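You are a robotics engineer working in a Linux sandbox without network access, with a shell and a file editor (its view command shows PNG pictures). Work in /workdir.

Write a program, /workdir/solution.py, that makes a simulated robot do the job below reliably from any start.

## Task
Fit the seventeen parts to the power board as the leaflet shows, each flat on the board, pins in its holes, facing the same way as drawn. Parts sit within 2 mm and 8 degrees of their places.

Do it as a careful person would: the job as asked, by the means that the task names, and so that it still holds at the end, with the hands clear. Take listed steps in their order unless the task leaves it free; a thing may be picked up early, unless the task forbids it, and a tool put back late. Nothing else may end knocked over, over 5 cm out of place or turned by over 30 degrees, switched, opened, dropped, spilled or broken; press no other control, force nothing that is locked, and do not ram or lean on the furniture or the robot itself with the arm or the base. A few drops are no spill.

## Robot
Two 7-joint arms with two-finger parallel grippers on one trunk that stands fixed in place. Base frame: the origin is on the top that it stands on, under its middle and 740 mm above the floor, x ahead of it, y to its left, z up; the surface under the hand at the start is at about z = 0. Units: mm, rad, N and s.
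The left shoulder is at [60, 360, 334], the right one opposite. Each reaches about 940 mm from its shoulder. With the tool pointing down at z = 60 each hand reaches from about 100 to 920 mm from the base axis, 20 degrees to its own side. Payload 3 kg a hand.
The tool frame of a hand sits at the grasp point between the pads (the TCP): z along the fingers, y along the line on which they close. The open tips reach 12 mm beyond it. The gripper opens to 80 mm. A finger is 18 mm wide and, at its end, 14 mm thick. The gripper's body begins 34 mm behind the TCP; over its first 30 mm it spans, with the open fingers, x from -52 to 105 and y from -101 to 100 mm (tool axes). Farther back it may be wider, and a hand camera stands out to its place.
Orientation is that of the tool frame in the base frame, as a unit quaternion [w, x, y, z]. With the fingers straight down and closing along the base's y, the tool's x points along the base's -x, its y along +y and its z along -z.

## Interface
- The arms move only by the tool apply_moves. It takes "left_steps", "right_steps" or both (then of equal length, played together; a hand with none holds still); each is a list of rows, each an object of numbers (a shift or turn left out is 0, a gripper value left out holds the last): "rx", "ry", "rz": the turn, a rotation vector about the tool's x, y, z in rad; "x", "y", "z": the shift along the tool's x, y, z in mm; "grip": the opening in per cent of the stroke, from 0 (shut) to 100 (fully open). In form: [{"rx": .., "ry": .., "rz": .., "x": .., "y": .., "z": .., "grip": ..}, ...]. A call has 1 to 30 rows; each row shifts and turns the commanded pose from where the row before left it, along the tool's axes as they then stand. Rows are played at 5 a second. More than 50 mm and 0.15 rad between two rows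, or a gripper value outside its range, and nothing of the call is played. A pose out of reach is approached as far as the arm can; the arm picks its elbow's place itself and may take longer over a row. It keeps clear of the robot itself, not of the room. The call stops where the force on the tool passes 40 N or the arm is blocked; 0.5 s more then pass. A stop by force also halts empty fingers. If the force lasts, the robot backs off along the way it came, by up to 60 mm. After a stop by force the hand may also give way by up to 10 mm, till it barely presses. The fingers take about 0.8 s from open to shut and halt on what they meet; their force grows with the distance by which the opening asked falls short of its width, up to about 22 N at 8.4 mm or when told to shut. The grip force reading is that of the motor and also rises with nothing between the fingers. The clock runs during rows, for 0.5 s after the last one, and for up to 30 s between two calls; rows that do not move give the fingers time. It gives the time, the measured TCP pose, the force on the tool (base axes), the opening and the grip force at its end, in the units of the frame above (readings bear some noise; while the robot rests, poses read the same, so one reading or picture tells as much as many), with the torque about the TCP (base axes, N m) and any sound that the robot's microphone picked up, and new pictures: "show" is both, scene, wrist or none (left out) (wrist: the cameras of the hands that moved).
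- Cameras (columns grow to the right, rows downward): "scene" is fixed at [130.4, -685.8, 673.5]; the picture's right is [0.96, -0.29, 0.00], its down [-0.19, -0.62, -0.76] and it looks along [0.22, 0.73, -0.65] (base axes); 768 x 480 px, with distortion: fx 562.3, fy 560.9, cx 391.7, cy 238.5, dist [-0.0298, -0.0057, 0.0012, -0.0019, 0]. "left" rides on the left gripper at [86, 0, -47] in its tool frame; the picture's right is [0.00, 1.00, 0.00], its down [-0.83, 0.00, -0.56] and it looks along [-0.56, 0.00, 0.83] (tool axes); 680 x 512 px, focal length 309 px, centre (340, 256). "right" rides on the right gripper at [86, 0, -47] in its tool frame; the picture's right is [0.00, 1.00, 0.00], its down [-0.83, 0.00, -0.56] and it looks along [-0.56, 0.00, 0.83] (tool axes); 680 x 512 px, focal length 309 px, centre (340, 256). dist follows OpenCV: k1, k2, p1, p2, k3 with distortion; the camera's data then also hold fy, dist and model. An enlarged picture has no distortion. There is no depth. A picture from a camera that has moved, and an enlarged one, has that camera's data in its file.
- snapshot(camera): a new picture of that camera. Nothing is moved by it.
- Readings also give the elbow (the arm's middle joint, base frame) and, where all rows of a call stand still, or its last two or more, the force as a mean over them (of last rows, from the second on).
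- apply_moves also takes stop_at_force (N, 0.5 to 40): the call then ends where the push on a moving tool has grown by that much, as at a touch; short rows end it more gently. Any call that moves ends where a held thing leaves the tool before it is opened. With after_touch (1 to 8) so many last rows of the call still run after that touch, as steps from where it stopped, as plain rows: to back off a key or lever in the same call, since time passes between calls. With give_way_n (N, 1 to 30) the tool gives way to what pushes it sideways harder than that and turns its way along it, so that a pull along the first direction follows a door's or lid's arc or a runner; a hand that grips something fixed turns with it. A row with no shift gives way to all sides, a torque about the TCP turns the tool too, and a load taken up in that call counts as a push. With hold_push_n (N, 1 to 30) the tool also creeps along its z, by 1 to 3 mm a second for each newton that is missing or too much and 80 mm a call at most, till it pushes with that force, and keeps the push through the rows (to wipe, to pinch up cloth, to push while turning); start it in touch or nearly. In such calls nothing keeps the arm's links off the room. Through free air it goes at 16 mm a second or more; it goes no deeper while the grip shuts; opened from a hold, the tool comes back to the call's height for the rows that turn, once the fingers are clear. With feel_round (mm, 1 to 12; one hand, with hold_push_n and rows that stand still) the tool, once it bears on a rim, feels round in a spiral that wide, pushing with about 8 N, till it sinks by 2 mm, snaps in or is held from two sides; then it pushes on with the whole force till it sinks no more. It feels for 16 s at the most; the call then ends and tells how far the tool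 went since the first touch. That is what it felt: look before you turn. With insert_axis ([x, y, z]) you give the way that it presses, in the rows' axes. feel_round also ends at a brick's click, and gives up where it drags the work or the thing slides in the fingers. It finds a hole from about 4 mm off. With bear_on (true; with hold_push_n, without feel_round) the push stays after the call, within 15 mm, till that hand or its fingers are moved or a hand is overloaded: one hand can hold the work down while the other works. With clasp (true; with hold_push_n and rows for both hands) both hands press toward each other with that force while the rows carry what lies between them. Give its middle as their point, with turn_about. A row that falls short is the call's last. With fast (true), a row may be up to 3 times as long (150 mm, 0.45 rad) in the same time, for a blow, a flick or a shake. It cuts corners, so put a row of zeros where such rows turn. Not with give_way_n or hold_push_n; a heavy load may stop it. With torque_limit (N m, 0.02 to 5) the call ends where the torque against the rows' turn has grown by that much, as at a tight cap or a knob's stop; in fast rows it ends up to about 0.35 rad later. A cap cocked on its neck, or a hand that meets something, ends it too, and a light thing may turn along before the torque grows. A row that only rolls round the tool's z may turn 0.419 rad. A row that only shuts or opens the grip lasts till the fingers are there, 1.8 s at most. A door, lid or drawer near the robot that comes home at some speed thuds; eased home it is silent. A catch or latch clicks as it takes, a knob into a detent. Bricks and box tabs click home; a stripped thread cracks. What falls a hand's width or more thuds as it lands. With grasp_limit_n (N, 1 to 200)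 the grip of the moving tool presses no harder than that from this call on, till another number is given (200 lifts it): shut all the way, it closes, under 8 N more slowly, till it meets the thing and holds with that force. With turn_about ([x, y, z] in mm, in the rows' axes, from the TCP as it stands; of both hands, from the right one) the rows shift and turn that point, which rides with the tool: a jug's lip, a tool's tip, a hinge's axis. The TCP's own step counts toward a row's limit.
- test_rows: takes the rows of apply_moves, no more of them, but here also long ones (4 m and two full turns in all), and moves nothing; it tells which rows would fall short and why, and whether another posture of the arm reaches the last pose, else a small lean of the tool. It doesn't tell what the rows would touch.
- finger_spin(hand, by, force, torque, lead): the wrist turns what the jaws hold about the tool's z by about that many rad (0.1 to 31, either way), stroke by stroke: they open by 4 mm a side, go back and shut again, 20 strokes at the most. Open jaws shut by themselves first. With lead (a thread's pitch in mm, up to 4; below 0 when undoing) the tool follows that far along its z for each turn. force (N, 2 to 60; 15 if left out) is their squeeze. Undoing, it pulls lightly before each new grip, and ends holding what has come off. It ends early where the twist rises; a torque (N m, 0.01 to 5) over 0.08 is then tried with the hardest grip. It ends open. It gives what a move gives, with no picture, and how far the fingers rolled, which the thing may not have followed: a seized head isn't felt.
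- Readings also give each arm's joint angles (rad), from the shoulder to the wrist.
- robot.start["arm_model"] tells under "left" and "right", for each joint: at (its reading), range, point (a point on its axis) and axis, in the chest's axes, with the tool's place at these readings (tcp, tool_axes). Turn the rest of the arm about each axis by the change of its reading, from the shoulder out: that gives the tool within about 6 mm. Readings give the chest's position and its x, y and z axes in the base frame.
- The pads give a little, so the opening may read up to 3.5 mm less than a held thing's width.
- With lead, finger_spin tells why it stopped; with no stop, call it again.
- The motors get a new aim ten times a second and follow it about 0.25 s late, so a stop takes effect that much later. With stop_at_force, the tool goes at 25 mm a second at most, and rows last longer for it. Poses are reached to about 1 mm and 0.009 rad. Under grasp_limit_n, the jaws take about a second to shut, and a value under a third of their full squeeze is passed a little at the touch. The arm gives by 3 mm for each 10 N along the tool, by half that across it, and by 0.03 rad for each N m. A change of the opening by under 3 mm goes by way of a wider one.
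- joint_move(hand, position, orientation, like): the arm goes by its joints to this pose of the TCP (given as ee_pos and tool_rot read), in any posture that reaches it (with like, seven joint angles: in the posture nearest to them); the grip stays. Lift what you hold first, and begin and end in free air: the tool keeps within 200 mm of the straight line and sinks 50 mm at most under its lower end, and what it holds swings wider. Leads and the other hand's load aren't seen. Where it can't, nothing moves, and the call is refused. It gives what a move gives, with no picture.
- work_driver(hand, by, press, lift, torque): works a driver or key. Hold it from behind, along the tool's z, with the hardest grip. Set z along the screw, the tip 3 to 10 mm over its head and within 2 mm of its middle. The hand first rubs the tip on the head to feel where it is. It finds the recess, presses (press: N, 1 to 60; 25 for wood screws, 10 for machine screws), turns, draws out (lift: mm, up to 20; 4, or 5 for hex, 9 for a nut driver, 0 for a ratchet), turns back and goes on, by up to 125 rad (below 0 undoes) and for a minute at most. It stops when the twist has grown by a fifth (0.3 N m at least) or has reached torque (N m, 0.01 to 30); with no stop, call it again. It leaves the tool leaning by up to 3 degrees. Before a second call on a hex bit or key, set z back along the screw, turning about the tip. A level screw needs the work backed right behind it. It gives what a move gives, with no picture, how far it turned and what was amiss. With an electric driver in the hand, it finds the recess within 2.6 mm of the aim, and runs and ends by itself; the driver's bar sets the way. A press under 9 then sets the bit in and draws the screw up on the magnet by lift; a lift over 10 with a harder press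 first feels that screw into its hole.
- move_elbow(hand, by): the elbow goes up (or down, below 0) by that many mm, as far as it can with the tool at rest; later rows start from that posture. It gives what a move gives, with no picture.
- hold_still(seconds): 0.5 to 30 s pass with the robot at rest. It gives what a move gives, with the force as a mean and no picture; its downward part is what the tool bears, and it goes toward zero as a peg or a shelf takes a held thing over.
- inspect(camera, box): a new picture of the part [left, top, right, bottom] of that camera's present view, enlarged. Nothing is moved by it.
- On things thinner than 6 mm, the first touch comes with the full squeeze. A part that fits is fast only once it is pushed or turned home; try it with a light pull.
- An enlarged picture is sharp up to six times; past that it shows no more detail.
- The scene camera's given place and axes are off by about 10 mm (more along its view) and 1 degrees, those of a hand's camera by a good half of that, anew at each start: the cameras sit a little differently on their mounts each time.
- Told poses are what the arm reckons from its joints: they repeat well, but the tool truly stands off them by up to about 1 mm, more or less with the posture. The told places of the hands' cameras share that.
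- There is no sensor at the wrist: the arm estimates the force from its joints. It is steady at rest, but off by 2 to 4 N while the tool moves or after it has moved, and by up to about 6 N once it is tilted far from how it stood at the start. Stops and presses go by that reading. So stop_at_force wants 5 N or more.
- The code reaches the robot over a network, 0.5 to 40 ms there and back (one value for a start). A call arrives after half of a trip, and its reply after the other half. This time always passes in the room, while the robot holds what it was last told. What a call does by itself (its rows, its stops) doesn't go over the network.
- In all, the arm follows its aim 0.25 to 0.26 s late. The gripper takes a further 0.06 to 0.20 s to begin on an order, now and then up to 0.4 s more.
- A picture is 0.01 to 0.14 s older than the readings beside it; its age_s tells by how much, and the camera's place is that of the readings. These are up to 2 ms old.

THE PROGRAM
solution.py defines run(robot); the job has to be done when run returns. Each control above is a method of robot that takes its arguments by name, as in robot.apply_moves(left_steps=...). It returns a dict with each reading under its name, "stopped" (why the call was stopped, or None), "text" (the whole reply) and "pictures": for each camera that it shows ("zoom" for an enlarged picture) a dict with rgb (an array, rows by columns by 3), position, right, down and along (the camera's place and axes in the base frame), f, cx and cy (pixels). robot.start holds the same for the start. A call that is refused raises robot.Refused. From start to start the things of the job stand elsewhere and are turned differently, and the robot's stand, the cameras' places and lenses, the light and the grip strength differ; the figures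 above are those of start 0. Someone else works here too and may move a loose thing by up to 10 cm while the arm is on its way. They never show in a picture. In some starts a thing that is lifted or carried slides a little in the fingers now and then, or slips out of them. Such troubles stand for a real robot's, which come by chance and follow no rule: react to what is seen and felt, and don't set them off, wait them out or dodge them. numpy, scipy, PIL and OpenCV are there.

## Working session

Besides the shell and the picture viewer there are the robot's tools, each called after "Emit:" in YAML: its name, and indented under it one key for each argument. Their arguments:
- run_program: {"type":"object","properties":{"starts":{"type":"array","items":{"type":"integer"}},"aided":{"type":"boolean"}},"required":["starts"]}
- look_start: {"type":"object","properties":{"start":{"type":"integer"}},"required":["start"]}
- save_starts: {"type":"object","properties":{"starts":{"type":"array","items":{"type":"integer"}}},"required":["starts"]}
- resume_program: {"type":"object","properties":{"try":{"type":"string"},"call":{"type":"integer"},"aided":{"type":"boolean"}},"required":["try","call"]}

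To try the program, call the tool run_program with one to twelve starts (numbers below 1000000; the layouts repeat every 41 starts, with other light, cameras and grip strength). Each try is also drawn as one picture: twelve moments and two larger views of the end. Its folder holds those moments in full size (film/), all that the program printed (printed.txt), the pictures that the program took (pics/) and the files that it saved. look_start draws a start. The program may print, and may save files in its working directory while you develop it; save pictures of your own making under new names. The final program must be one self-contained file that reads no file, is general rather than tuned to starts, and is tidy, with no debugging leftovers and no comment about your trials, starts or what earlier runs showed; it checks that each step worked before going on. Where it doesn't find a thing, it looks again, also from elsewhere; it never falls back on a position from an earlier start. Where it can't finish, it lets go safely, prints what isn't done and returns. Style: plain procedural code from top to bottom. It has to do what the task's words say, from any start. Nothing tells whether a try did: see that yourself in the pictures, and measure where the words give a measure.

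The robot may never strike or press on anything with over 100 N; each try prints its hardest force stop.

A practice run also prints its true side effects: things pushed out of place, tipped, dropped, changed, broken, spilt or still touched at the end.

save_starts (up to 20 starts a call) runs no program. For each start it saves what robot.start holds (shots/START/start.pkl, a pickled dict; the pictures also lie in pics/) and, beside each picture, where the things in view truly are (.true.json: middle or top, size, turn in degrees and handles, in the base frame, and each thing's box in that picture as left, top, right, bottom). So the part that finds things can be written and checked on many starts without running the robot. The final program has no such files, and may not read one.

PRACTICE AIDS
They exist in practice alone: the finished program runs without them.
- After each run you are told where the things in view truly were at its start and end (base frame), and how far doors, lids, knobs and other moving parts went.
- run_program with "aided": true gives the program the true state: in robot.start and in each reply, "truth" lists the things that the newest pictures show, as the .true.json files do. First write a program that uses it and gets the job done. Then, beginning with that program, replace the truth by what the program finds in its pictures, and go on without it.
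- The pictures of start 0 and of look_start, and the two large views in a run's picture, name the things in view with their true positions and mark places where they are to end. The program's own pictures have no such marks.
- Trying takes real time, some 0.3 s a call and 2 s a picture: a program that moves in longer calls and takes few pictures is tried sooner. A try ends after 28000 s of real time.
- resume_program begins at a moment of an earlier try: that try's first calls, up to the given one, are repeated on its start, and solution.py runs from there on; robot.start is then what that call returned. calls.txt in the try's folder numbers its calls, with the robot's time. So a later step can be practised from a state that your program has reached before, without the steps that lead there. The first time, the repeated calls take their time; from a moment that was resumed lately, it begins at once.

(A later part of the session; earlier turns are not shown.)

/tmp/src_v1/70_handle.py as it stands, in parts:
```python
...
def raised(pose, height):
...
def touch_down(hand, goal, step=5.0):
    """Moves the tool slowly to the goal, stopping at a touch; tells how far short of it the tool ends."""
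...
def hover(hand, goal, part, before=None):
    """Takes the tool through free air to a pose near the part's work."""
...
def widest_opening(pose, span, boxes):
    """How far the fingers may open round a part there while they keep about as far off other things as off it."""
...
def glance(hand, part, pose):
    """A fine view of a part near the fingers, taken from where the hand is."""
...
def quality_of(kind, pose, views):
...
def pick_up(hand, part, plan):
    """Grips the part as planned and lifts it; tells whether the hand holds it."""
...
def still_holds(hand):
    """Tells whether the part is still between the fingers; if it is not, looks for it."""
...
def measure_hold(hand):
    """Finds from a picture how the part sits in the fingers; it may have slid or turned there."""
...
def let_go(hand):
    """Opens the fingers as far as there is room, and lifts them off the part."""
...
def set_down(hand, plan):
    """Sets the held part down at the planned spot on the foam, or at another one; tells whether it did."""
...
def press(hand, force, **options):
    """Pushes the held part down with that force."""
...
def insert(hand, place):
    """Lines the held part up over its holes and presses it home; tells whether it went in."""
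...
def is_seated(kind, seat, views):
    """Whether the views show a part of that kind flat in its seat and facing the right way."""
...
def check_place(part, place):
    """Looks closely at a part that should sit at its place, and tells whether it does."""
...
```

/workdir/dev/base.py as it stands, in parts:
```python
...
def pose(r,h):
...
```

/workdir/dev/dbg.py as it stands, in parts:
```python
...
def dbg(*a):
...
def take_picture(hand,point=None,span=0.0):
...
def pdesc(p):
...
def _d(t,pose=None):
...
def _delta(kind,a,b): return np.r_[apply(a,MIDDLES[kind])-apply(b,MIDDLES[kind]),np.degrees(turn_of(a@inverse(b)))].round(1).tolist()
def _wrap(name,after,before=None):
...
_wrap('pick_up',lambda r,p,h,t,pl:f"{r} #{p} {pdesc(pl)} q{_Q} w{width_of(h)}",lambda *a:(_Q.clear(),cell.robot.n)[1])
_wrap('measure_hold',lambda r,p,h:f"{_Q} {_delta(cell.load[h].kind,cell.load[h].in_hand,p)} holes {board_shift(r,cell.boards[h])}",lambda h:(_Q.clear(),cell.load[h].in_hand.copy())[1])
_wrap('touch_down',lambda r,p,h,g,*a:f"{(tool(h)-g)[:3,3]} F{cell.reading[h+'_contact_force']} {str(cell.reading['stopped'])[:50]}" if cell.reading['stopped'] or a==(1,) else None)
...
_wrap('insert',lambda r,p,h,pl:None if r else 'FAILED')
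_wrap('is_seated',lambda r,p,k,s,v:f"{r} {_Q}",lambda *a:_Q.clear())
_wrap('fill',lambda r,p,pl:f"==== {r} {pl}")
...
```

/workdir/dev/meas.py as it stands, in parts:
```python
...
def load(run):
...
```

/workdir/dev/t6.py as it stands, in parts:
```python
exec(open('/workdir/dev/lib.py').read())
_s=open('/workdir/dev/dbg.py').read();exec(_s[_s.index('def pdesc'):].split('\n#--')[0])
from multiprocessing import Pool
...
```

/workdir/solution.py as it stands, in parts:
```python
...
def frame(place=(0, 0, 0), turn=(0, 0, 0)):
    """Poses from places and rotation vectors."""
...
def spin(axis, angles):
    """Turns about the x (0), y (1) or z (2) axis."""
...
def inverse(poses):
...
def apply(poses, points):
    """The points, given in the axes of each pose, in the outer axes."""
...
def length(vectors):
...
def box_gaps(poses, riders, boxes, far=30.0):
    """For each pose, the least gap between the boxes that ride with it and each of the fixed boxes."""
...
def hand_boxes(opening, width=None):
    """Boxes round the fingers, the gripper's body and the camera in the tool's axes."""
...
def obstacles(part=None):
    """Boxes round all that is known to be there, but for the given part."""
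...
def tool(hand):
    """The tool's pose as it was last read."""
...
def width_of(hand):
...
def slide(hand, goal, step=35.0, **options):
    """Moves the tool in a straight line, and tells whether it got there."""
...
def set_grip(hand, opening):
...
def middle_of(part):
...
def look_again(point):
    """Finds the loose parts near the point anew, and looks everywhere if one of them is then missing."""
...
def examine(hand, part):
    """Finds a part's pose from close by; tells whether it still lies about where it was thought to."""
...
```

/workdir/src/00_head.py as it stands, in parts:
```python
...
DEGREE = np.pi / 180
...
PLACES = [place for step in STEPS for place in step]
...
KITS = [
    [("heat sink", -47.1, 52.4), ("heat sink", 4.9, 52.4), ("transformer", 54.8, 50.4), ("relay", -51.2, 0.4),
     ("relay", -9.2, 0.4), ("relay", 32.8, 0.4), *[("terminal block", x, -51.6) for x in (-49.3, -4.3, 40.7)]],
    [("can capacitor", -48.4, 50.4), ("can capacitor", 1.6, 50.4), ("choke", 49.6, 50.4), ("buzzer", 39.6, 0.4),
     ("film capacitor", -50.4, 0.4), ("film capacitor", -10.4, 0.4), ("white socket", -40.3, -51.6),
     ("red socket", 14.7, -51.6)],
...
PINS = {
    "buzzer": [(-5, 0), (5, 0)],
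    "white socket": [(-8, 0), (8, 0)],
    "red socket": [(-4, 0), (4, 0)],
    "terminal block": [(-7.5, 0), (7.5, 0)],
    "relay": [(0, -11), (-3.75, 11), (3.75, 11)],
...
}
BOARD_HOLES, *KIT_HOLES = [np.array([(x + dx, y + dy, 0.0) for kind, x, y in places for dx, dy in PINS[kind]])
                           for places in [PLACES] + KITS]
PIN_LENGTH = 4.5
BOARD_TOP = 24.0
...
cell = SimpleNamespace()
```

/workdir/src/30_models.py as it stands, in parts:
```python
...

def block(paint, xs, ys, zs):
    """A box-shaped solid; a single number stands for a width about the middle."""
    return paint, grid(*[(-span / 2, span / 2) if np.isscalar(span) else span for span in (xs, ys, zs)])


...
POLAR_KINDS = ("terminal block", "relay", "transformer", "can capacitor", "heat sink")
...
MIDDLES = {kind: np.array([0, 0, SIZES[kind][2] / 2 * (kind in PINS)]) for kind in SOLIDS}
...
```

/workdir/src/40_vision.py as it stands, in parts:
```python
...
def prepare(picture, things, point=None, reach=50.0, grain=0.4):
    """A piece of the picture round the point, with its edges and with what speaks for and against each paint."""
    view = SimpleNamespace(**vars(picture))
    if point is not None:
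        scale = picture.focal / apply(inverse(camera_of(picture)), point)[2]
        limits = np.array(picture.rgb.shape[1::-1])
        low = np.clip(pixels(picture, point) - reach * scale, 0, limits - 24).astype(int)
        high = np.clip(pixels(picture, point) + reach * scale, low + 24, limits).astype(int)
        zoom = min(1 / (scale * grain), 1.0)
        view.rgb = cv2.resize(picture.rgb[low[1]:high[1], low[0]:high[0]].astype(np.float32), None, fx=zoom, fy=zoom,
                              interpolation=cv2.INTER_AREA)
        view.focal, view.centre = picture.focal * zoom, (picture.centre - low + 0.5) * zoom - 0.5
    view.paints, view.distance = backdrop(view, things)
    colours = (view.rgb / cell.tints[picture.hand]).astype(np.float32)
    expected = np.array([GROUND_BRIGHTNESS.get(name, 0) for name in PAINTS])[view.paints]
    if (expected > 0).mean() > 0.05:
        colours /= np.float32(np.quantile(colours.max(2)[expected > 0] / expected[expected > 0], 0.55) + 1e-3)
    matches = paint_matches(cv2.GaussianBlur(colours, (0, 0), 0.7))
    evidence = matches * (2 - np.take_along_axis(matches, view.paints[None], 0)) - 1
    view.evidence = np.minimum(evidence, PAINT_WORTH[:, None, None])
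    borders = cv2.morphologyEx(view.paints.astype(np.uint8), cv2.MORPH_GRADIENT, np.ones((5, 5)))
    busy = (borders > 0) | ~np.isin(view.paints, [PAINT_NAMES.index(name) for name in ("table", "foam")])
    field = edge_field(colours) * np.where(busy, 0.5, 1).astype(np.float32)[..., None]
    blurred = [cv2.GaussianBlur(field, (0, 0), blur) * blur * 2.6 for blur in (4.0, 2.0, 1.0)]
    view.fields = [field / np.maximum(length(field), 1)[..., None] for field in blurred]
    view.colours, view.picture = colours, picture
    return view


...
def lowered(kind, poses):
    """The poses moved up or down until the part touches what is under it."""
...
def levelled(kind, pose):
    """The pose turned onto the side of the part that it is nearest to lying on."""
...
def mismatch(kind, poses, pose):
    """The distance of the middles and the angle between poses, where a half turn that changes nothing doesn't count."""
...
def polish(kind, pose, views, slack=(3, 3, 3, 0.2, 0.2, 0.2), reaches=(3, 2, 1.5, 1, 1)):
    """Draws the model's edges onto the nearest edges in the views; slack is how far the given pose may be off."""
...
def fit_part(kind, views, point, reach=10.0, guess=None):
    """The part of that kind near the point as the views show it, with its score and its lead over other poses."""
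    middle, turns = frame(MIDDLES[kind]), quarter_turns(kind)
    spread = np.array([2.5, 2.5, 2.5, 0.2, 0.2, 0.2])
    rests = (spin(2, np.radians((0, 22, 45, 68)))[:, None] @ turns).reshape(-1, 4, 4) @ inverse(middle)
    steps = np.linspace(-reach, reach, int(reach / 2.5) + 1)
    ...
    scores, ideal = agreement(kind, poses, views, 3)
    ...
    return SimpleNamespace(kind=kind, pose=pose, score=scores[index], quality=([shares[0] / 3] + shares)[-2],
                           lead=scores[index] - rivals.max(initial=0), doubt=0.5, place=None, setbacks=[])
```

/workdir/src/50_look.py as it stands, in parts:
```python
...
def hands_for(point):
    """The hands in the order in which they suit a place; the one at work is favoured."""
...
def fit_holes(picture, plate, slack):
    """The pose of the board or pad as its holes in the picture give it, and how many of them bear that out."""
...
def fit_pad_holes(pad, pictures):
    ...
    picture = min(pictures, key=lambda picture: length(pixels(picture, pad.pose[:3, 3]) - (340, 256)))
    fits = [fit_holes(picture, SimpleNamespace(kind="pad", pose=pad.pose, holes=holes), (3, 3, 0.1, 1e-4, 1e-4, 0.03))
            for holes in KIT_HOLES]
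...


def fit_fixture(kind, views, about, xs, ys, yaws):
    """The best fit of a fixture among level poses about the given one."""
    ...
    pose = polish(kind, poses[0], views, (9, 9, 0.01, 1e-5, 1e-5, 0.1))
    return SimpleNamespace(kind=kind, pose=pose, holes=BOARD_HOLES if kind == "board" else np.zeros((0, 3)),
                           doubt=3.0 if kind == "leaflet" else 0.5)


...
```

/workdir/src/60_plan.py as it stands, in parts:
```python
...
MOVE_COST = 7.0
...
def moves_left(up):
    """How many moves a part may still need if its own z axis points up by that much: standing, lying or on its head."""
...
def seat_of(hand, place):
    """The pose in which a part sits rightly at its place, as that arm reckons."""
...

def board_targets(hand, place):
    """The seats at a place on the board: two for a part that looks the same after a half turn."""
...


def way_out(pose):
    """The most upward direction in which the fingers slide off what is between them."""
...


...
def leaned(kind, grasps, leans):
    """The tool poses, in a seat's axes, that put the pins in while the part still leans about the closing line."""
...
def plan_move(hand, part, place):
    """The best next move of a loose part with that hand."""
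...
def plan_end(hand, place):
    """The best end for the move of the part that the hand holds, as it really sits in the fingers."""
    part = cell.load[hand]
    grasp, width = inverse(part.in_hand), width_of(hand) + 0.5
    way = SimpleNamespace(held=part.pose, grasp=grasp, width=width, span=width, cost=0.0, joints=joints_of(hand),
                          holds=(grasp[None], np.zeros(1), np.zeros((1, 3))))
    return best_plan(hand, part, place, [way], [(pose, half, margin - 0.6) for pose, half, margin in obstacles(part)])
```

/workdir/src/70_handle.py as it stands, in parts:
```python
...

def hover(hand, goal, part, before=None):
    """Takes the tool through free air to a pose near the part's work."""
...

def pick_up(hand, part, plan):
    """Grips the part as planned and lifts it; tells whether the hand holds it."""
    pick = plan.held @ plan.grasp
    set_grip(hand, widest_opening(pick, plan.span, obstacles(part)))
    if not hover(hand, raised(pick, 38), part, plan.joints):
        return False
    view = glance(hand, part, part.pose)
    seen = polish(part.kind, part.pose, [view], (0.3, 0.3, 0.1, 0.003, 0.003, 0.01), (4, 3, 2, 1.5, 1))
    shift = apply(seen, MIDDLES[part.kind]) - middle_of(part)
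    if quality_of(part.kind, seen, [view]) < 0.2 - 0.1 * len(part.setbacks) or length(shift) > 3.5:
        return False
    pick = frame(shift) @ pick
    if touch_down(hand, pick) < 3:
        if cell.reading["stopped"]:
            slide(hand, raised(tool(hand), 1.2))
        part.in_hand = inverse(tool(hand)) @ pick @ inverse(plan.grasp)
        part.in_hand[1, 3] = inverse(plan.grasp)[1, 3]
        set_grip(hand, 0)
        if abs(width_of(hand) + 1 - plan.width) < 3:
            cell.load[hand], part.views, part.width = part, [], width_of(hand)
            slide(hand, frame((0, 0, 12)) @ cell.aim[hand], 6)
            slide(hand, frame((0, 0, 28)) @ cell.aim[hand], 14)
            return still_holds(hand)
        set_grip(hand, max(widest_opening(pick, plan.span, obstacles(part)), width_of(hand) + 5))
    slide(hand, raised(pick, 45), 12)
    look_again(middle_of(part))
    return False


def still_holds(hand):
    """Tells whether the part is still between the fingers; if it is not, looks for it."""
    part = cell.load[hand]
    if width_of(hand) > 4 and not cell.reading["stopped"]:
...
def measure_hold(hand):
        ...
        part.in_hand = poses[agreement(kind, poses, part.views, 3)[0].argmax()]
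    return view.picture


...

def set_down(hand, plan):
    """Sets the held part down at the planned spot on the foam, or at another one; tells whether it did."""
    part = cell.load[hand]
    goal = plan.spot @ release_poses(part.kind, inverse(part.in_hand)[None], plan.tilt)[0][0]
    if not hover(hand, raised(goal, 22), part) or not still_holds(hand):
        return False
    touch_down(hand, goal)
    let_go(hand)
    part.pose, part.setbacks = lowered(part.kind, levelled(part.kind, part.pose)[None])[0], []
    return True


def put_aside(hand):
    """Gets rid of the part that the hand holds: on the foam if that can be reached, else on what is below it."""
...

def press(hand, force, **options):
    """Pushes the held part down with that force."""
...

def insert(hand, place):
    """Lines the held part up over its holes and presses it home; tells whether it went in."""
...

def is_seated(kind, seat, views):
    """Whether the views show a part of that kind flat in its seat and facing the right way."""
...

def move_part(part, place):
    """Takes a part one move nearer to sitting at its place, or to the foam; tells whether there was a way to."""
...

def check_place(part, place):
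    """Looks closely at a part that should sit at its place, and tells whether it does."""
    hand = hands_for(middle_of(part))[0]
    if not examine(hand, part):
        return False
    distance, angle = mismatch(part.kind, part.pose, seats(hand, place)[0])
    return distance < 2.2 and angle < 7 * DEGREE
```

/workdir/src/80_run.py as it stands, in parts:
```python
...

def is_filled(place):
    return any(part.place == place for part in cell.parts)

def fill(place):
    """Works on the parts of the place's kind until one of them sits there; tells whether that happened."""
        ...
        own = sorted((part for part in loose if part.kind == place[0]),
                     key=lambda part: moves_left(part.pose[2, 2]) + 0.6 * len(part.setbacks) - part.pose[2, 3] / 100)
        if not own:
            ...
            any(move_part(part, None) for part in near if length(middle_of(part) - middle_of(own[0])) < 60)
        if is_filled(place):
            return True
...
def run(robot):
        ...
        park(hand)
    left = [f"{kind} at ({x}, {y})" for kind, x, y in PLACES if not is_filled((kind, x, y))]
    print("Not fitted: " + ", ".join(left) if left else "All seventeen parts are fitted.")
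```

```bash
cd /workdir; python3 - <<'E'
def sub(f,a,b):
    s=open(f).read(); assert s.count(a)>=1,(f,a); open(f,'w').write(s.replace(a,b,1))
def cut(f,a,b,new):
    s=open(f).read();i=s.index(a);j=s.index(b,i) if b else len(s);open(f,'w').write(s[:i]+new+s[j:])
H='src/70_handle.py'
sub(H,'def hover(hand, goal, part, before=None):','def hover(hand, goal, part, before):')
cut(H,'def pick_up','def still_holds','''def pick_up(hand, part, plan):
    """Grips the part as planned and lifts it; tells whether the hand holds it."""
    way, pick = plan.way, plan.way.held @ plan.grasp
    opening = widest_opening(pick, way.span, obstacles(part))
    set_grip(hand, opening)
    if not hover(hand, raised(pick, 38), part, way.joints):
        return False
    view = glance(hand, part, part.pose)
    seen = polish(part.kind, part.pose, [view], (0.3, 0.3, 0.1, 0.003, 0.003, 0.01), (4, 3, 2, 1.5, 1))
    shift = apply(seen, MIDDLES[part.kind]) - middle_of(part)
    if quality_of(part.kind, seen, [view]) < 0.2 - 0.1 * len(part.setbacks) or length(shift) > 3.5:
        return False
    pick = frame(shift) @ pick
    slide(hand, raised(pick, 22), 8)
    if touch_down(hand, pick) < 3:
        if cell.reading["stopped"]:
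            slide(hand, raised(tool(hand), 1.2))
        part.in_hand = inverse(tool(hand)) @ pick @ inverse(plan.grasp)
        part.in_hand[1, 3] = inverse(plan.grasp)[1, 3]
        set_grip(hand, 0)
        if abs(width_of(hand) + 1 - way.width) < 3:
            cell.load[hand], part.views = part, []
            slide(hand, frame((0, 0, 12)) @ cell.aim[hand], 6)
            slide(hand, frame((0, 0, 28)) @ cell.aim[hand], 14)
            return still_holds(hand)
        set_grip(hand, max(opening, width_of(hand) + 5))
    slide(hand, raised(pick, 45), 12)
    look_again(middle_of(part))
    return False


''')
sub(H,'    return view.picture\n','')
cut(H,'def set_down','def press','''def set_down(hand, plan):
    """Lays the held part on the foam as planned; tells whether it did."""
    part = cell.load[hand]
    part.setbacks.append(plan.release)
    if not hover(hand, raised(plan.release, 22), part, plan.joints):
        return False
    touch_down(hand, plan.release)
    let_go(hand)
    part.pose = lowered(part.kind, levelled(part.kind, part.pose)[None])[0]
    return True


''')
cut(H,'def insert','def is_seated','''def insert(hand, plan):
    """Lines the held part up over its holes and lowers its pins into them; gives the seat if they went in."""
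    def goal_for(seat):
        return seat @ leaned(part.kind, inverse(part.in_hand), plan.lean)

    part, plate, seat = cell.load[hand], plan.target.plate, plan.target.seat
    part.setbacks.append(goal_for(seat))
    if not hover(hand, frame((0, 0, 32)) @ goal_for(seat), part, plan.joints):
        return None
    seat = fit_holes(take_picture(hand), plate, (1, 1, 1, 1e-4, 1e-4, 1e-4))[0] @ inverse(plate.pose) @ seat
    for twist in np.radians((0, 0, 10, -10, 20, -20) if part.kind == "buzzer" else (0, 0)):
        if not still_holds(hand):
            break
        measure_hold(hand)
        goal = goal_for(seat @ spin(2, twist))
        if box_gaps(goal[None], hand_boxes(width_of(hand) + 3), obstacles(part)).min() < -0.5:
            break
        if touch_down(hand, frame((0, 0, 7)) @ goal) < 4:
            lag = np.clip((goal - tool(hand))[:2, 3], -1, 1)
            touch_down(hand, frame((*lag, -1.2)) @ goal, 1)
            pins = apply(inverse(seat) @ goal @ part.in_hand, cell.models[part.kind].tips)
            halfway = goal[2, 3] - pins[:, 2].max() / 2
            if tool(hand)[2, 3] > halfway:
                press(hand, 10, feel_round=3)
            if tool(hand)[2, 3] < halfway and width_of(hand) > 4:
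                return seat
        slide(hand, frame((0, 0, 24)) @ tool(hand), 6)
    return None


def press_home(hand, plan, seat):
    """Presses a part whose pins are in its holes flat on the board; one that leans is first let sink upright."""
    part = cell.load[hand]
    if plan.lean:
        set_grip(hand, width_of(hand) + 4.5)
        slide(hand, frame((*(seat @ inverse(part.in_hand) - tool(hand))[:2, 3], 0)) @ tool(hand))
        part.in_hand = inverse(tool(hand)) @ seat
        set_grip(hand, 0)
    press(hand, 14)


''')
cut(H,'def move_part',None,'''def check_place(part, place):
    """Looks closely at a part that should sit at its place, and tells whether it does."""
    hand = hands_for(middle_of(part))[0]
    if not examine(hand, part):
        return False
    distance, angle = mismatch(part.kind, part.pose, seat_of(hand, place))
    return distance < 2.2 and angle < 7 * DEGREE


def stand_in_holes(hand, plan, place):
    """Stands the held part in the planned holes of the board or the foam; tells whether it was let go there."""
    part, seat, on_board = cell.load[hand], insert(hand, plan), plan.target.plate.kind == "board"
    if seat is None:
        return False
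    if on_board:
        press_home(hand, plan, seat)
    let_go(hand)
    part.pose, part.checked = seat, is_seated(part.kind, seat, [glance(hand, part, seat)])
    if on_board and (part.checked or check_place(part, place)):
        part.pose, part.place = seat, place
    return True


def deliver(hand, place):
    """Takes the held part to its place or to the foam; where neither works, lowers it onto what is below it."""
    for attempt in range(6):
        measure_hold(hand)
        plan = plan_end(hand, place if attempt < 2 else None)
        if plan is None:
            break
        if (stand_in_holes(hand, plan, place) if plan.target else set_down(hand, plan)) or not still_holds(hand):
            return
    touch_down(hand, frame((0, 0, -tool(hand)[2, 3])) @ tool(hand))
    let_go(hand)


def move_part(part, place):
    """Takes a part one move nearer to sitting at its place, or to the foam; tells whether there was a way to."""
    plans = {}
    for hand in hands_for(middle_of(part)):
        plans[hand] = plan_move(hand, part, place)
        if plans[hand] and plans[hand].cost < MOVE_COST * (moves_left(part.pose[2, 2]) - 0.3):
            break
    hand = min(plans, key=lambda hand: plans[hand].cost if plans[hand] else np.inf)
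    if not part.checked:
        if not examine(hand, part):
            return True
        plans[hand] = plan_move(hand, part, place)
    plan, part.checked = plans[hand], False
    if plan and pick_up(hand, part, plan):
        deliver(hand, place)
    elif plan:
        part.setbacks.append(plan.way.held @ plan.grasp)
    return plan is not None


''')
sub(H,'''    part = cell.load[hand]
    if width_of(hand) > 4 and not cell.reading["stopped"]:
        return True
''','''    part = cell.load[hand]
    if part is None or width_of(hand) > 4 and not cell.reading["stopped"]:
        return part is not None
''')
sub('src/40_vision.py','doubt=0.5, place=None, setbacks=[])','doubt=0.5, place=None, checked=False,\n                           setbacks=[])')
sub('src/40_vision.py','view.colours, view.picture = colours, picture','view.colours = colours')
cut('src/00_head.py','BOARD_HOLES,','PIN_LENGTH','')
sub('src/30_models.py','''def block(''','''def holes_for(places):
    return np.array([(x + dx, y + dy, 0.0) for kind, x, y in places for dx, dy in PINS[kind]]).reshape(-1, 3)


def block(''')
s=open('src/50_look.py').read()
s=s.replace('holes=BOARD_HOLES if kind == "board" else np.zeros((0, 3))','holes=holes_for(PLACES if kind == "board" else [])').replace('BOARD_HOLES','holes_for(PLACES)')
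open('src/50_look.py','w').write(s)
cut('src/50_look.py','    fits = [fit_holes','def fit_fixture','''    kits = [SimpleNamespace(kind="pad", pose=pad.pose, holes=holes_for(kit)) for kit in KITS]
    poses, counts = zip(*[fit_holes(picture, kit, (3, 3, 0.1, 1e-4, 1e-4, 0.03)) for kit in kits])
    if max(counts) > 5:
        pad.pose, pad.holes = poses[np.argmax(counts)], kits[np.argmax(counts)].holes


''')
cut('src/60_plan.py','def board_targets','def way_out','''def open_places():
    return [place for place in PLACES if not any(part.place == place for part in cell.parts)]


def board_targets(hand, place):
    """The seats at a place on the board: two for a part that looks the same after a half turn."""
    board = SimpleNamespace(kind="board", pose=cell.boards[hand].pose, holes=holes_for(open_places()))
    return [SimpleNamespace(plate=board, seat=seat_of(hand, place) @ turn, cost=0.0)
            for turn in spin(2, [0.0] if place[0] in POLAR_KINDS else [0, np.pi])]


''')
R='src/80_run.py'
cut(R,'def is_filled','def fill','')
sub(R,'if is_filled(place):','if place not in open_places():')
sub(R,'for kind, x, y in PLACES if not is_filled((kind, x, y))]','for kind, x, y in open_places()]')
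sub(R,'key=lambda part: moves_left(part.pose[2, 2]) + 0.6 * len(part.setbacks) - part.pose[2, 3] / 100)','key=lambda part: moves_left(part.pose[2, 2]) + 0.15 * len(part.setbacks) - part.pose[2, 3] / 50)')
s=open('dev/dbg.py').read()
a=s.index("_wrap('measure_hold'");b=s.index("_wrap('is_seated'")
s=s[:a]+'''_wrap('measure_hold',lambda r,p,h:f"{_Q} {_delta(cell.load[h].kind,cell.load[h].in_hand,p)}",lambda h:(_Q.clear(),cell.load[h].in_hand.copy())[1])
_wrap('fit_holes',lambda r,p,pic,pl,sl:f"{r[1]} {(r[0]-pl.pose)[:3,3]}" if sl[0]==1 else None)
_wrap('plan_end',lambda r,p,h,pl:pdesc(r))
_wrap('touch_down',lambda r,p,h,g,*a:f"{(tool(h)-g)[:3,3]} F{cell.reading[h+'_contact_force']} {'stop' if 'the force' in str(cell.reading['stopped']) else cell.reading['stopped'] or ''}" if cell.reading['stopped'] or a==(1,) else None)
_wrap('press',lambda r,p,h,f:f"{f} {(tool(h)-p)[:3,3]} F{cell.reading[h+'_contact_force']} {str(cell.reading['stopped'] or '')[30:90]} z{(tool(h)@cell.load[h].in_hand)[2,3]:.1f}",lambda h,f:tool(h))
_wrap('set_down',lambda r,p,h,pl:f"{r} {_d(p)}",lambda h,pl:cell.load[h])
_wrap('insert',lambda r,p,h,pl:'FAILED' if r is None else None)
_wrap('low_way',lambda r,p,h,e:'NONE' if r is None else None)
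def _state(part,place):
    d={k:v for k,v in vars(cell).items() if k not in('robot','models','ground','reading')}
    for t in cell.parts: t.views=[]
    pickle.dump((d,cell.reading|{'pictures':{}}),open(f'state{cell.robot.n}.pkl','wb'));dbg('-- move',cell.robot.n,_d(part))
_wrap('move_part',lambda r,p,t,pl:None if r else 'NO PLAN',_state)
'''+s[s.index("_wrap('is_seated'"):]
open('dev/dbg.py','w').write(s)
E
echo "_LIMIT[0]=430" > /tmp/x.py; dev/mk.sh /tmp/x.py; python3 -m pyflakes solution.py 2>/dev/null | head; python3 dev/t6.py bad 5 | tail -3
```

```text
1889 solution.py
multiprocessing.pool.RemoteTraceback: 
"""
Traceback (most recent call last):
  File "/workdir/dev/t6.py", line 5, in one
    loadrun(RUNS[s]);cell.fixtures,cell.parts=pickle.load(open(f'/tmp/parts{s}.pkl','rb'));map_ground();fake();out=[]
    ~~~~~~~^^^^^^^^^
  File "<string>", line 42, in loadrun
NameError: name 'BOARD_HOLES' is not defined
"""

The above exception was the direct cause of the following exception:

Traceback (most recent call last):
  File "/workdir/dev/t6.py", line 17, in <module>
    R=sum(Pool(2).map(one,S,1),[])
          ~~~~~~~~~~~^^^^^^^^^
NameError: name 'BOARD_HOLES' is not defined
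```

Emit:
run_program:
  starts: [1,2,5,7]
  aided: true

```text
start 1: the program ran to its end; ended at 432 s after 342 calls; force stops 1, the hardest at 40 N; side effects: none; picture: runs/012_start1/film.png
truly, at the start (base frame, mm): heat sink middle [304.0, 472.0, 7.0], turned -177.0 degrees; heat sink middle [146.0, 67.0, 7.0], turned 51.0 degrees; transformer middle [248.0, 441.0, 18.0], turned 84.0 degrees; striped relay middle [361.0, 231.0, 11.0], turned -137.0 degrees; striped relay middle [187.0, 230.0, 8.0], turned -103.0 degrees; striped relay middle [361.0, 331.0, 11.0], turned -114.0 degrees; terminal block middle [152.0, 191.0, 7.0], turned -95.0 degrees; terminal block middle [376.0, 294.0, 11.0], turned -69.0 degrees; can capacitor middle [149.0, -253.0, 11.0], turned -114.0 degrees; can capacitor middle [378.0, -98.0, 11.0], turned 94.0 degrees; ring choke middle [387.0, -223.0, 15.0], turned -61.0 degrees; film capacitor middle [285.0, -332.0, 6.0], turned -118.0 degrees; film capacitor middle [121.0, -10.0, 6.0], turned 64.0 degrees; round buzzer middle [150.0, -212.0, 8.0], turned -110.0 degrees; wide white socket middle [387.0, 35.0, 9.0], turned 47.0 degrees; small red socket middle [158.0, -69.0, 5.0], turned -107.0 degrees
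truly, at the end (base frame, mm): heat sink middle [304.0, 472.0, 7.0], turned -177.0 degrees; heat sink middle [146.0, 67.0, 7.0], turned 51.0 degrees; transformer middle [248.0, 441.0, 18.0], turned 84.0 degrees; striped relay middle [361.0, 231.0, 11.0], turned -137.0 degrees; striped relay middle [187.0, 230.0, 8.0], turned -103.0 degrees; striped relay middle [361.0, 331.0, 11.0], turned -114.0 degrees; terminal block middle [152.0, 191.0, 7.0], turned -95.0 degrees; terminal block middle [376.0, 294.0, 11.0], turned -69.0 degrees; can capacitor middle [101.0, -220.0, 11.0], turned -129.0 degrees; can capacitor middle [378.0, -98.0, 11.0], turned 94.0 degrees; ring choke middle [387.0, -223.0, 15.0], turned -61.0 degrees; film capacitor middle [285.0, -332.0, 6.0], turned -118.0 degrees; film capacitor middle [121.0, -10.0, 6.0], turned 64.0 degrees; round buzzer middle [265.0, 12.0, 28.0], turned -89.0 degrees; wide white socket middle [236.0, -25.0, 28.0], turned 90.0 degrees; small red socket middle [207.0, -25.0, 28.0], turned 89.0 degrees
limit
432 58 95

start 2: the program ran to its end; ended at 431 s after 335 calls; force stops 0; side effects: none; picture: runs/012_start2/film.png
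truly, at the start (base frame, mm): heat sink middle [196.0, 239.0, 7.0], turned -46.0 degrees; heat sink middle [434.0, 357.0, 7.0], turned 16.0 degrees; transformer middle [371.0, 522.0, 18.0], turned 64.0 degrees; striped relay middle [312.0, 277.0, 8.0], turned 85.0 degrees; striped relay middle [415.0, 485.0, 11.0], turned 6.0 degrees; striped relay middle [405.0, 298.0, 11.0], turned -4.0 degrees; terminal block middle [220.0, 139.0, 7.0], turned -41.0 degrees; terminal block middle [198.0, 439.0, 7.0], turned -72.0 degrees; terminal block middle [240.0, 290.0, 9.0], turned -175.0 degrees; can capacitor middle [290.0, -239.0, 11.0], turned -6.0 degrees; can capacitor middle [212.0, -190.0, 11.0], turned -166.0 degrees; ring choke middle [208.0, 51.0, 15.0], turned 122.0 degrees; film capacitor middle [248.0, -35.0, 13.0], turned -25.0 degrees; film capacitor middle [413.0, 107.0, 6.0], turned 67.0 degrees; round buzzer middle [436.0, -128.0, 8.0], turned -3.0 degrees; wide white socket middle [366.0, -243.0, 5.0], turned -16.0 degrees
truly, at the end (base frame, mm): heat sink middle [196.0, 239.0, 7.0], turned -46.0 degrees; heat sink middle [434.0, 357.0, 7.0], turned 16.0 degrees; transformer middle [371.0, 522.0, 18.0], turned 64.0 degrees; striped relay middle [312.0, 277.0, 8.0], turned 85.0 degrees; striped relay middle [415.0, 485.0, 11.0], turned 6.0 degrees; striped relay middle [405.0, 298.0, 11.0], turned -4.0 degrees; terminal block middle [220.0, 139.0, 7.0], turned -41.0 degrees; terminal block middle [198.0, 439.0, 7.0], turned -72.0 degrees; terminal block middle [240.0, 290.0, 9.0], turned -175.0 degrees; ring choke middle [208.0, 51.0, 15.0], turned 122.0 degrees; film capacitor middle [192.0, 23.0, 6.0], turned 111.0 degrees; film capacitor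 middle [413.0, 107.0, 6.0], turned 67.0 degrees; round buzzer middle [315.0, 62.0, 28.0], turned -92.0 degrees; wide white socket middle [286.0, 25.0, 28.0], turned 90.0 degrees; small red socket middle [351.0, -68.0, 38.0], turned -84.0 degrees; pink kitting pad middle [315.0, 382.0, 9.0], turned -90.0 degrees
limit
430 77 124

start 5: the program ran to its end; ended at 431 s after 329 calls; force stops 0; side effects: pw terminal2 is still touched; picture: runs/012_start5/film.png
truly, at the start (base frame, mm): heat sink middle [221.0, 304.0, 15.0], turned -175.0 degrees; heat sink middle [397.0, 428.0, 7.0], turned 110.0 degrees; transformer middle [269.0, 405.0, 18.0], turned -167.0 degrees; striped relay middle [197.0, 233.0, 11.0], turned -116.0 degrees; striped relay middle [430.0, 371.0, 11.0], turned -30.0 degrees; striped relay middle [213.0, 377.0, 11.0], turned 20.0 degrees; terminal block middle [313.0, 178.0, 7.0], turned -178.0 degrees; terminal block middle [422.0, 270.0, 7.0], turned -110.0 degrees; terminal block middle [443.0, 185.0, 7.0], turned -85.0 degrees; can capacitor middle [434.0, -302.0, 11.0], turned 92.0 degrees; ring choke middle [460.0, -217.0, 15.0], turned 161.0 degrees; film capacitor middle [418.0, -90.0, 6.0], turned 23.0 degrees; film capacitor middle [183.0, 31.0, 6.0], turned -126.0 degrees; round buzzer middle [444.0, -266.0, 8.0], turned -124.0 degrees; wide white socket middle [348.0, -374.0, 9.0], turned 88.0 degrees; small red socket middle [199.0, -86.0, 9.0], turned 0.0 degrees
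truly, at the end (base frame, mm): heat sink middle [221.0, 304.0, 15.0], turned -175.0 degrees; heat sink middle [397.0, 428.0, 7.0], turned 110.0 degrees; transformer middle [269.0, 405.0, 18.0], turned -167.0 degrees; striped relay middle [197.0, 233.0, 11.0], turned -116.0 degrees; striped relay middle [430.0, 371.0, 11.0], turned -30.0 degrees; striped relay middle [213.0, 377.0, 11.0], turned 20.0 degrees; terminal block middle [219.0, 113.0, 11.0], turned -84.0 degrees; terminal block middle [422.0, 270.0, 7.0], turned -110.0 degrees; terminal block middle [276.0, 115.0, 30.0], turned -90.0 degrees; can capacitor middle [196.0, -150.0, 11.0], turned -39.0 degrees; can capacitor middle [434.0, -302.0, 11.0], turned 92.0 degrees; ring choke middle [460.0, -217.0, 15.0], turned 161.0 degrees; film capacitor middle [418.0, -90.0, 6.0], turned 23.0 degrees; film capacitor middle [183.0, 31.0, 6.0], turned -126.0 degrees; round buzzer middle [315.0, -38.0, 28.0], turned -93.0 degrees; wide white socket middle [286.0, -75.0, 28.0], turned -89.0 degrees
limit
431 47 87

start 7: the program ran to its end; ended at 432 s after 304 calls; force stops 0; side effects: none; picture: runs/012_start7/film.png
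truly, at the start (base frame, mm): heat sink middle [435.0, 101.0, 7.0], turned 100.0 degrees; heat sink middle [199.0, 92.0, 15.0], turned -108.0 degrees; transformer middle [399.0, 418.0, 18.0], turned -144.0 degrees; striped relay middle [348.0, 431.0, 11.0], turned 1.0 degrees; striped relay middle [163.0, 227.0, 11.0], turned 173.0 degrees; striped relay middle [190.0, 19.0, 11.0], turned 67.0 degrees; terminal block middle [458.0, 310.0, 7.0], turned 156.0 degrees; terminal block middle [199.0, 148.0, 7.0], turned 68.0 degrees; terminal block middle [172.0, 81.0, 7.0], turned 162.0 degrees; can capacitor middle [163.0, -186.0, 11.0], turned 136.0 degrees; can capacitor middle [288.0, -363.0, 11.0], turned 68.0 degrees; ring choke middle [191.0, -272.0, 15.0], turned -174.0 degrees; film capacitor middle [405.0, -210.0, 6.0], turned -176.0 degrees; film capacitor middle [403.0, -161.0, 6.0], turned -40.0 degrees; round buzzer middle [366.0, -383.0, 8.0], turned 174.0 degrees; wide white socket middle [228.0, -165.0, 22.0], turned -140.0 degrees
truly, at the end (base frame, mm): heat sink middle [435.0, 101.0, 7.0], turned 100.0 degrees; heat sink middle [199.0, 92.0, 15.0], turned -108.0 degrees; transformer middle [399.0, 418.0, 18.0], turned -144.0 degrees; striped relay middle [348.0, 431.0, 11.0], turned 1.0 degrees; striped relay middle [163.0, 227.0, 11.0], turned 173.0 degrees; striped relay middle [190.0, 19.0, 11.0], turned 67.0 degrees; terminal block middle [458.0, 310.0, 7.0], turned 156.0 degrees; terminal block middle [199.0, 148.0, 7.0], turned 68.0 degrees; terminal block middle [172.0, 81.0, 7.0], turned 162.0 degrees; can capacitor middle [163.0, -186.0, 11.0], turned 136.0 degrees; can capacitor middle [288.0, -363.0, 11.0], turned 68.0 degrees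; ring choke middle [191.0, -272.0, 15.0], turned -174.0 degrees; film capacitor middle [405.0, -210.0, 6.0], turned -176.0 degrees; film capacitor middle [403.0, -161.0, 6.0], turned -40.0 degrees; round buzzer middle [315.0, -38.0, 28.0], turned 92.0 degrees; wide white socket middle [286.0, -75.0, 28.0], turned 90.0 degrees
limit
432 73 115
```

```bash
cd /workdir; sed -i 's/BOARD_HOLES/holes_for(PLACES)/g' dev/lib.py; for s in 1 2; do echo "== $s"; cut -c1-150 runs/012_start$s/dbg.txt | sed -e 's/, /,/g' -e 's/|[0-9]*|/|/' | grep -v -E "measure_hold|examine True"; done
```

```text
== 1
[85|31] survey 17 missing [] weak [('relay[186,227,8]t91y-151',0.27)]
[85|31] -- move 73 buzzer[149,-212,10]t1y-161
[134|34] pick_up True #80 lay1 c11.8 w17/17 t44,-1>45 q[0.84] w15.8
[134|35] plan_end lay1 c10.0 w16/16 t43,-0>45
[142|35] set_down True buzzer[324,-131,28]t0y-159
[142|35] -- move 95 buzzer[324,-131,28]t0y-159
[159|39] pick_up True #102 BOARD c3.6 w17/17 t6,-0>-23 l0 q[0.79] w15.6
[159|40] plan_end BOARD c2.2 w16/16 t5,3>-23 l0
[163|41] fit_holes 32 [ 0.2 -0.1 -0.2]
[167|42] touch_down [-0.1 -0.1  1.4] F[-0.1,-1.0,-0.4] stop
[169|42] press 14 [ 0.3 -0.2 -0.8] F[-3.3,-4.5,13.2]  z23.4
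[171|43] is_seated True [0.58,0.57]
[171|43] fill ==== True ('buzzer',58,0)
[171|43] -- move 121 white [386,35,7]t176y48
[188|46] pick_up True #125 lay2 c19.8 w22/22 t34,0>-34 q[0.67] w21.3
[188|47] plan_end lay2 c15.3 w22/22 t34,0>-34
[198|47] set_down True white [325,292,23]t90y30
[198|47] -- move 144 white [325,292,23]t90y30
[223|50] pick_up True #150 BOARD c11.7 w22/22 t44,-1>-30 l15 q[0.7] w21.3
[223|51] plan_end BOARD c5.3 w22/22 t44,-1>-33 l12
[224|51] REFUSED 163 joint_move it found no way there; nothing moved left [1.3,-0.75,-2.1,2.88,-2.41,-0.14,-2.66] [1.2,-0.79,-1.76,2.94,-
[224|51] insert FAILED
[224|52] plan_end BOARD c12.0 w22/22 t44,-1>-34 l12
[224|52] REFUSED 165 joint_move it found no way there; nothing moved left [1.3,-0.75,-2.1,2.88,-2.41,-0.14,-2.66] [1.22,-0.64,-1.96,2.91,
[224|52] insert FAILED
[224|53] plan_end PAD c12.6 w22/22 t44,-1>-31 l15
[224|53] low_way NONE
[232|54] fit_holes 8 [ 0.  -1.1  0. ]
[237|55] touch_down [ 1.3 -0.   1.1] F[2.7,1.6,3.9] 
[240|56] is_seated True [0.51,0.5]
[240|56] -- move 176 white [212,-152,24]t0y90
[250|57] pick_up True #176 BOARD c2.2 w10/10 t11,0>11 l-0 q[0.63] w9.2
[250|58] plan_end BOARD c1.1 w10/10 t12,0>12 l-0
[252|59] fit_holes 16 [-0.1 -0.1 -0.2]
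[257|60] touch_down [-0.2 -0.2  1.5] F[-0.6,0.2,0.5] stop
[258|60] press 14 [ 0.1 -0.3 -0.1] F[-1.4,3.5,12.6]  z24.0
[261|61] is_seated True [0.31,0.31]
[261|61] fill ==== True ('white socket',95,-29)
[261|61] -- move 196 red so[155,-68,5]t92y74
[279|64] pick_up True #201 lay2 c16.3 w14/14 t14,2>15 q[0.66] w13.6
[279|65] plan_end lay2 c14.2 w14/14 t14,2>15
[286|65] set_down True red so[245,-152,23]t90y30
[286|65] -- move 215 red so[245,-152,23]t90y30
[300|68] pick_up True #219 lay2 c16.0 w14/14 t-23,-1>-22 q[0.72] w13.6
[300|69] plan_end BOARD c4.9 w14/14 t-42,-1>34 l-15
[305|70] fit_holes 16 [-0.1 -0.1 -0.2]
[309|71] touch_down [-0.8 -0.8  0.9] F[0.3,0.1,0.6] 
[312|71] STOPPED 240 apply_moves stopped in row 3 (left hand): the force on the tool passed its limit at 40 N (the readings are from after the stop
[313|71] press 14 [ 0.2  0.4 -3.2] F[0.5,0.3,0.3] the force on the tool passed its limit at 40 N (the readings z20.7
[316|72] is_seated False [-0.22,-0.22]
[323|76] look_again [207. -25.  30.] 17 new ['red so[158,-25,5]t91y-89']
[323|76] examine False l red so[207,-25,30]t0y90 q0.62 l32 moved [0.0,0.0]
[323|76] -- move 251 red so[158,-25,5]t91y-89
[347|79] pick_up True #258 lay2 c15.5 w14/14 t-0,-2>0 q[0.7] w13.8
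[347|80] plan_end lay2 c14.2 w14/14 t-0,-2>0
[353|80] touch_down [ 0.2 -0.   0.3] F[0.9,-0.3,1.1] stop
[355|80] set_down True red so[324,-132,23]t90y-120
[355|80] -- move 274 red so[324,-132,23]t90y-120
[371|83] pick_up True #278 BOARD c7.6 w14/14 t58,2>-25 l9 q[0.75] w13.4
[371|84] plan_end BOARD c3.9 w14/14 t57,2>-22 l12
[380|85] fit_holes 12 [ 0.7 -0.3 -0.4]
[385|86] touch_down [1.1 0.1 1.6] F[-1.1,-1.3,0.7] stop
[389|86] press 14 [ 0.4  0.5 -0.2] F[-2.6,-5.3,12.6]  z23.6
[392|86] SHORT 305 right [4.77,0.0] [217.9 -25.5  78.4] [0.97,0.16,0.08,2.66,0.59,0.6,-2.62] []
[392|87] is_seated True [0.55,0.56]
[392|87] fill ==== True ('red socket',95,-58)
[392|87] -- move 306 termin[150,191,7]t91y-96
[403|89] pick_up False #313 BOARD c11.3 w23/28 t45,-0>-33 l12 q[] w42.0
[403|89] -- move 314 termin[161,467,7]t89y23
[410|91] find_way NONE left [-0.6,-0.23,0.59,2.92,0.1,1.02,-0.16] [-0.22,-1.31,-2.07,2.93,-1.13,1.35,1.3] [268.8 379.8 123.5] [158.4 47
[410|91] pick_up False #319 lay2 c18.8 w23/23 t49,0>48 q[] w37.0
[410|91] -- move 320 termin[161,467,6]t90y23
[416|93] REFUSED 326 joint_move it found no way there; nothing moved left [-0.63,-0.24,0.61,2.91,0.11,1.02,-0.16] [0.39,-1.24,-1.0,2.85,-
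[418|93] REFUSED 328 joint_move it found no way there; nothing moved left [-0.14,-0.74,-0.18,2.88,-0.21,1.51,0.22] [0.39,-1.24,-1.0,2.85,
[420|93] REFUSED 330 joint_move it found no way there; nothing moved left [0.15,-1.0,-0.61,2.87,-0.39,1.77,0.44] [0.39,-1.24,-1.0,2.85,-0
[420|93] pick_up False #324 lay2 c21.6 w22/22 t41,-0>41 q[] w35.8
[420|93] -- move 330 termin[150,192,6]t90y-95
[423|94] REFUSED 333 joint_move it found no way there; nothing moved left [1.0,0.18,-0.2,2.73,0.58,0.8,0.19] [1.68,-1.19,-1.85,2.93,-1.16
[425|94] REFUSED 335 joint_move it found no way there; nothing moved left [1.29,-0.47,-0.96,2.83,-0.24,1.05,0.63] [1.68,-1.19,-1.85,2.93,
[427|94] REFUSED 337 joint_move it found no way there; nothing moved left [1.46,-0.75,-1.38,2.88,-0.64,1.14,0.84] [1.68,-1.19,-1.85,2.93,
[427|94] REFUSED 338 joint_move it found no way there; nothing moved left [1.46,-0.75,-1.38,2.88,-0.64,1.14,0.84] [2.08,-0.85,-1.63,2.95,
[429|95] pick_up False #340 BOARD c14.1 w23/28 t45,-0>-33 l12 q[] w42.7
[429|95] -- move 341 termin[161,467,6]t90y23
== 2
[84|31] survey 17 missing [] weak []
[84|31] -- move 73 buzzer[436,-128,11]t0y-106
[117|34] pick_up True #77 BOARD c4.2 w17/17 t-22,-0>-23 l0 q[0.81] w15.8
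[117|35] plan_end BOARD c2.4 w16/16 t-21,0>-21 l0
[125|36] fit_holes 26 [-0.1  0.1  0.8]
[130|37] touch_down [ 0.2 -0.5  1. ] F[-0.7,0.8,0.3] stop
[131|37] press 14 [0. 0. 0.] F[-2.1,-1.5,12.6]  z24.2
[134|37] SHORT 99 left [4.91,0.0] [313.4  60.8  78.3] [-0.76,0.87,1.18,2.65,-1.03,0.52,-1.0] []
[134|38] is_seated True [0.51,0.51]
[134|38] fill ==== True ('buzzer',58,0)
[134|38] -- move 100 white [364,-246,5]t88y163
[155|41] pick_up True #107 BOARD c10.3 w22/22 t33,0>-45 l15 q[0.69] w21.2
[155|42] plan_end BOARD c7.0 w22/22 t34,0>-44 l15
[163|43] fit_holes 6 [0.  0.2 0.9]
[168|44] touch_down [-0.4  0.1  0.8] F[-5.3,1.4,4.6] 
[172|44] press 14 [ 0.1 -0.3 -0.1] F[-2.2,3.1,12.6]  z24.5
[175|44] SHORT 132 left [4.32,0.01] [274.9  24.5  78.3] [0.95,0.21,0.22,2.66,-1.68,0.74,-3.56] []
[175|45] is_seated True [0.39,0.38]
[175|45] fill ==== True ('white socket',95,-29)
[175|45] -- move 133 red so[373,-109,29]t2y90
[196|50] STOPPED 150 apply_moves stopped in row 2 (left hand): the held thing left the tool; the commanded pose is now the measured one
[202|52] look_again [ 372. -110.    6.] 17 new ['red so[367,-102,24]t1y91']
[202|52] pick_up False #142 BOARD c1.4 w10/10 t0,1>-0 l0 q[0.73] w0.0
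[202|52] -- move 155 red so[367,-102,24]t1y91
[221|57] STOPPED 171 apply_moves stopped in row 2 (left hand): the held thing left the tool; the commanded pose is now the measured one
[226|59] look_again [ 367. -103.    6.] 17 new ['red so[365,-100,29]t1y-88']
[226|59] pick_up False #163 BOARD c1.2 w10/10 t0,0>-0 l0 q[0.73] w0.0
[226|59] -- move 176 red so[365,-100,29]t1y-88
[246|64] pick_up True #184 BOARD c1.2 w10/10 t0,1>-0 l0 q[0.74] w9.0
[246|65] plan_end BOARD c1.0 w10/10 t-6,1>-6 l0
[248|65] STOPPED 195 joint_move stopped (left hand): the held thing left the tool; the commanded pose is now the measured one
[248|65] insert FAILED
[253|67] look_again [363. -99.   6.] 17 new ['red so[353,-80,35]t6y-85']
[253|67] -- move 200 red so[353,-80,35]t6y-85
[266|70] pick_up True #204 BOARD c1.4 w10/10 t6,1>-0 l0 q[0.75] w9.0
[266|71] plan_end BOARD c1.2 w10/10 t-4,1>-10 l0
[266|71] STOPPED 214 joint_move stopped (left hand): the held thing left the tool; the commanded pose is now the measured one
[267|71] insert FAILED
[323|93] survey 17 missing [] weak [('red so[348,-66,29]t9y93',0.09)]
[323|93] look_again [354. -81.   6.] 17 new ['film c[412,105,6]t92y42','film c[193,21,6]t89y-20','transf[372,522,20]t0y64','can ca[289,-2
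[323|93] -- move 264 red so[348,-66,29]t9y93
[396|117] survey 16 missing ['red socket'] weak []
[396|117] look_again [348. -66.  29.] 16 new ['film c[412,105,6]t91y-174','film c[193,21,6]t91y89','transf[371,521,20]t1y64','can ca[289,
[396|117] examine False l red so[348,-66,29]t9y93 q-0.02 l3 moved [0.0,0.0]
```

```bash
cd /workdir; grep -n -E "examine|measure" runs/012_start2/dbg.txt | sed -n 7,20p | cut -c1-140; python3 - <<'E'
import pickle
L=pickle.load(open('runs/012_start2/log.pkl','rb'))
print([(i,e['tag'][:4]) for i,e in enumerate(L) if 42<i<76])
E
cd runs/012_start2; python3 ../../dev/mont.py 4 0.45 1 v044.png v045.png v048.png v049.png v062.png v063.png v064.png v069.png
```

```text
27:[188|32|49] examine True l red so[372, -109, 25]t1y86 q0.66 l6 moved [4.0, 5.0]
28:[196|32|50] STOPPED 150 apply_moves stopped in row 2 (left hand): the held thing left the tool; the commanded pose is now the measured on
32:[213|34|56] examine True l red so[366, -102, 25]t0y90 q0.63 l1 moved [1.0, 2.0]
33:[221|35|57] STOPPED 171 apply_moves stopped in row 2 (left hand): the held thing left the tool; the commanded pose is now the measured on
37:[238|37|63] examine True l red so[364, -100, 25]t1y91 q0.68 l4 moved [4.0, 2.0]
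39:[246|37|65] measure_hold [-0.09, 0.34] [1.3, 0.2, 3.5, -0.0, 6.5, 0.0]
41:[248|37|65] STOPPED 195 joint_move stopped (left hand): the held thing left the tool; the commanded pose is now the measured one
45:[257|39|69] examine True l red so[354, -80, 36]t6y-85 q0.59 l25 moved [1.0, 0.0]
47:[266|39|71] measure_hold [-0.03, 0.33] [1.4, 0.3, 6.7, -0.0, 10.0, 0.0]
49:[266|39|71] STOPPED 214 joint_move stopped (left hand): the held thing left the tool; the commanded pose is now the measured one
56:[396|76|117] examine False l red so[348, -66, 29]t9y93 q-0.02 l3 moved [0.0, 0.0]
[(43, 'meas'), (44, 'move'), (45, 'exam'), (46, 'exam'), (47, 'exam'), (48, 'exam'), (49, 'pick'), (50, 'look'), (51, 'look'), (52, 'exam'), (53, 'exam'), (54, 'exam'), (55, 'exam'), (56, 'pick'), (57, 'look'), (58, 'look'), (59, 'exam'), (60, 'exam'), (61, 'exam'), (62, 'exam'), (63, 'pick'), (64, 'meas'), (65, 'look'), (66, 'look'), (67, 'exam'), (68, 'exam'), (69, 'pick'), (70, 'meas'), (71, 'look'), (72, 'look'), (73, 'surv'), (74, 'surv'), (75, 'surv')]
```

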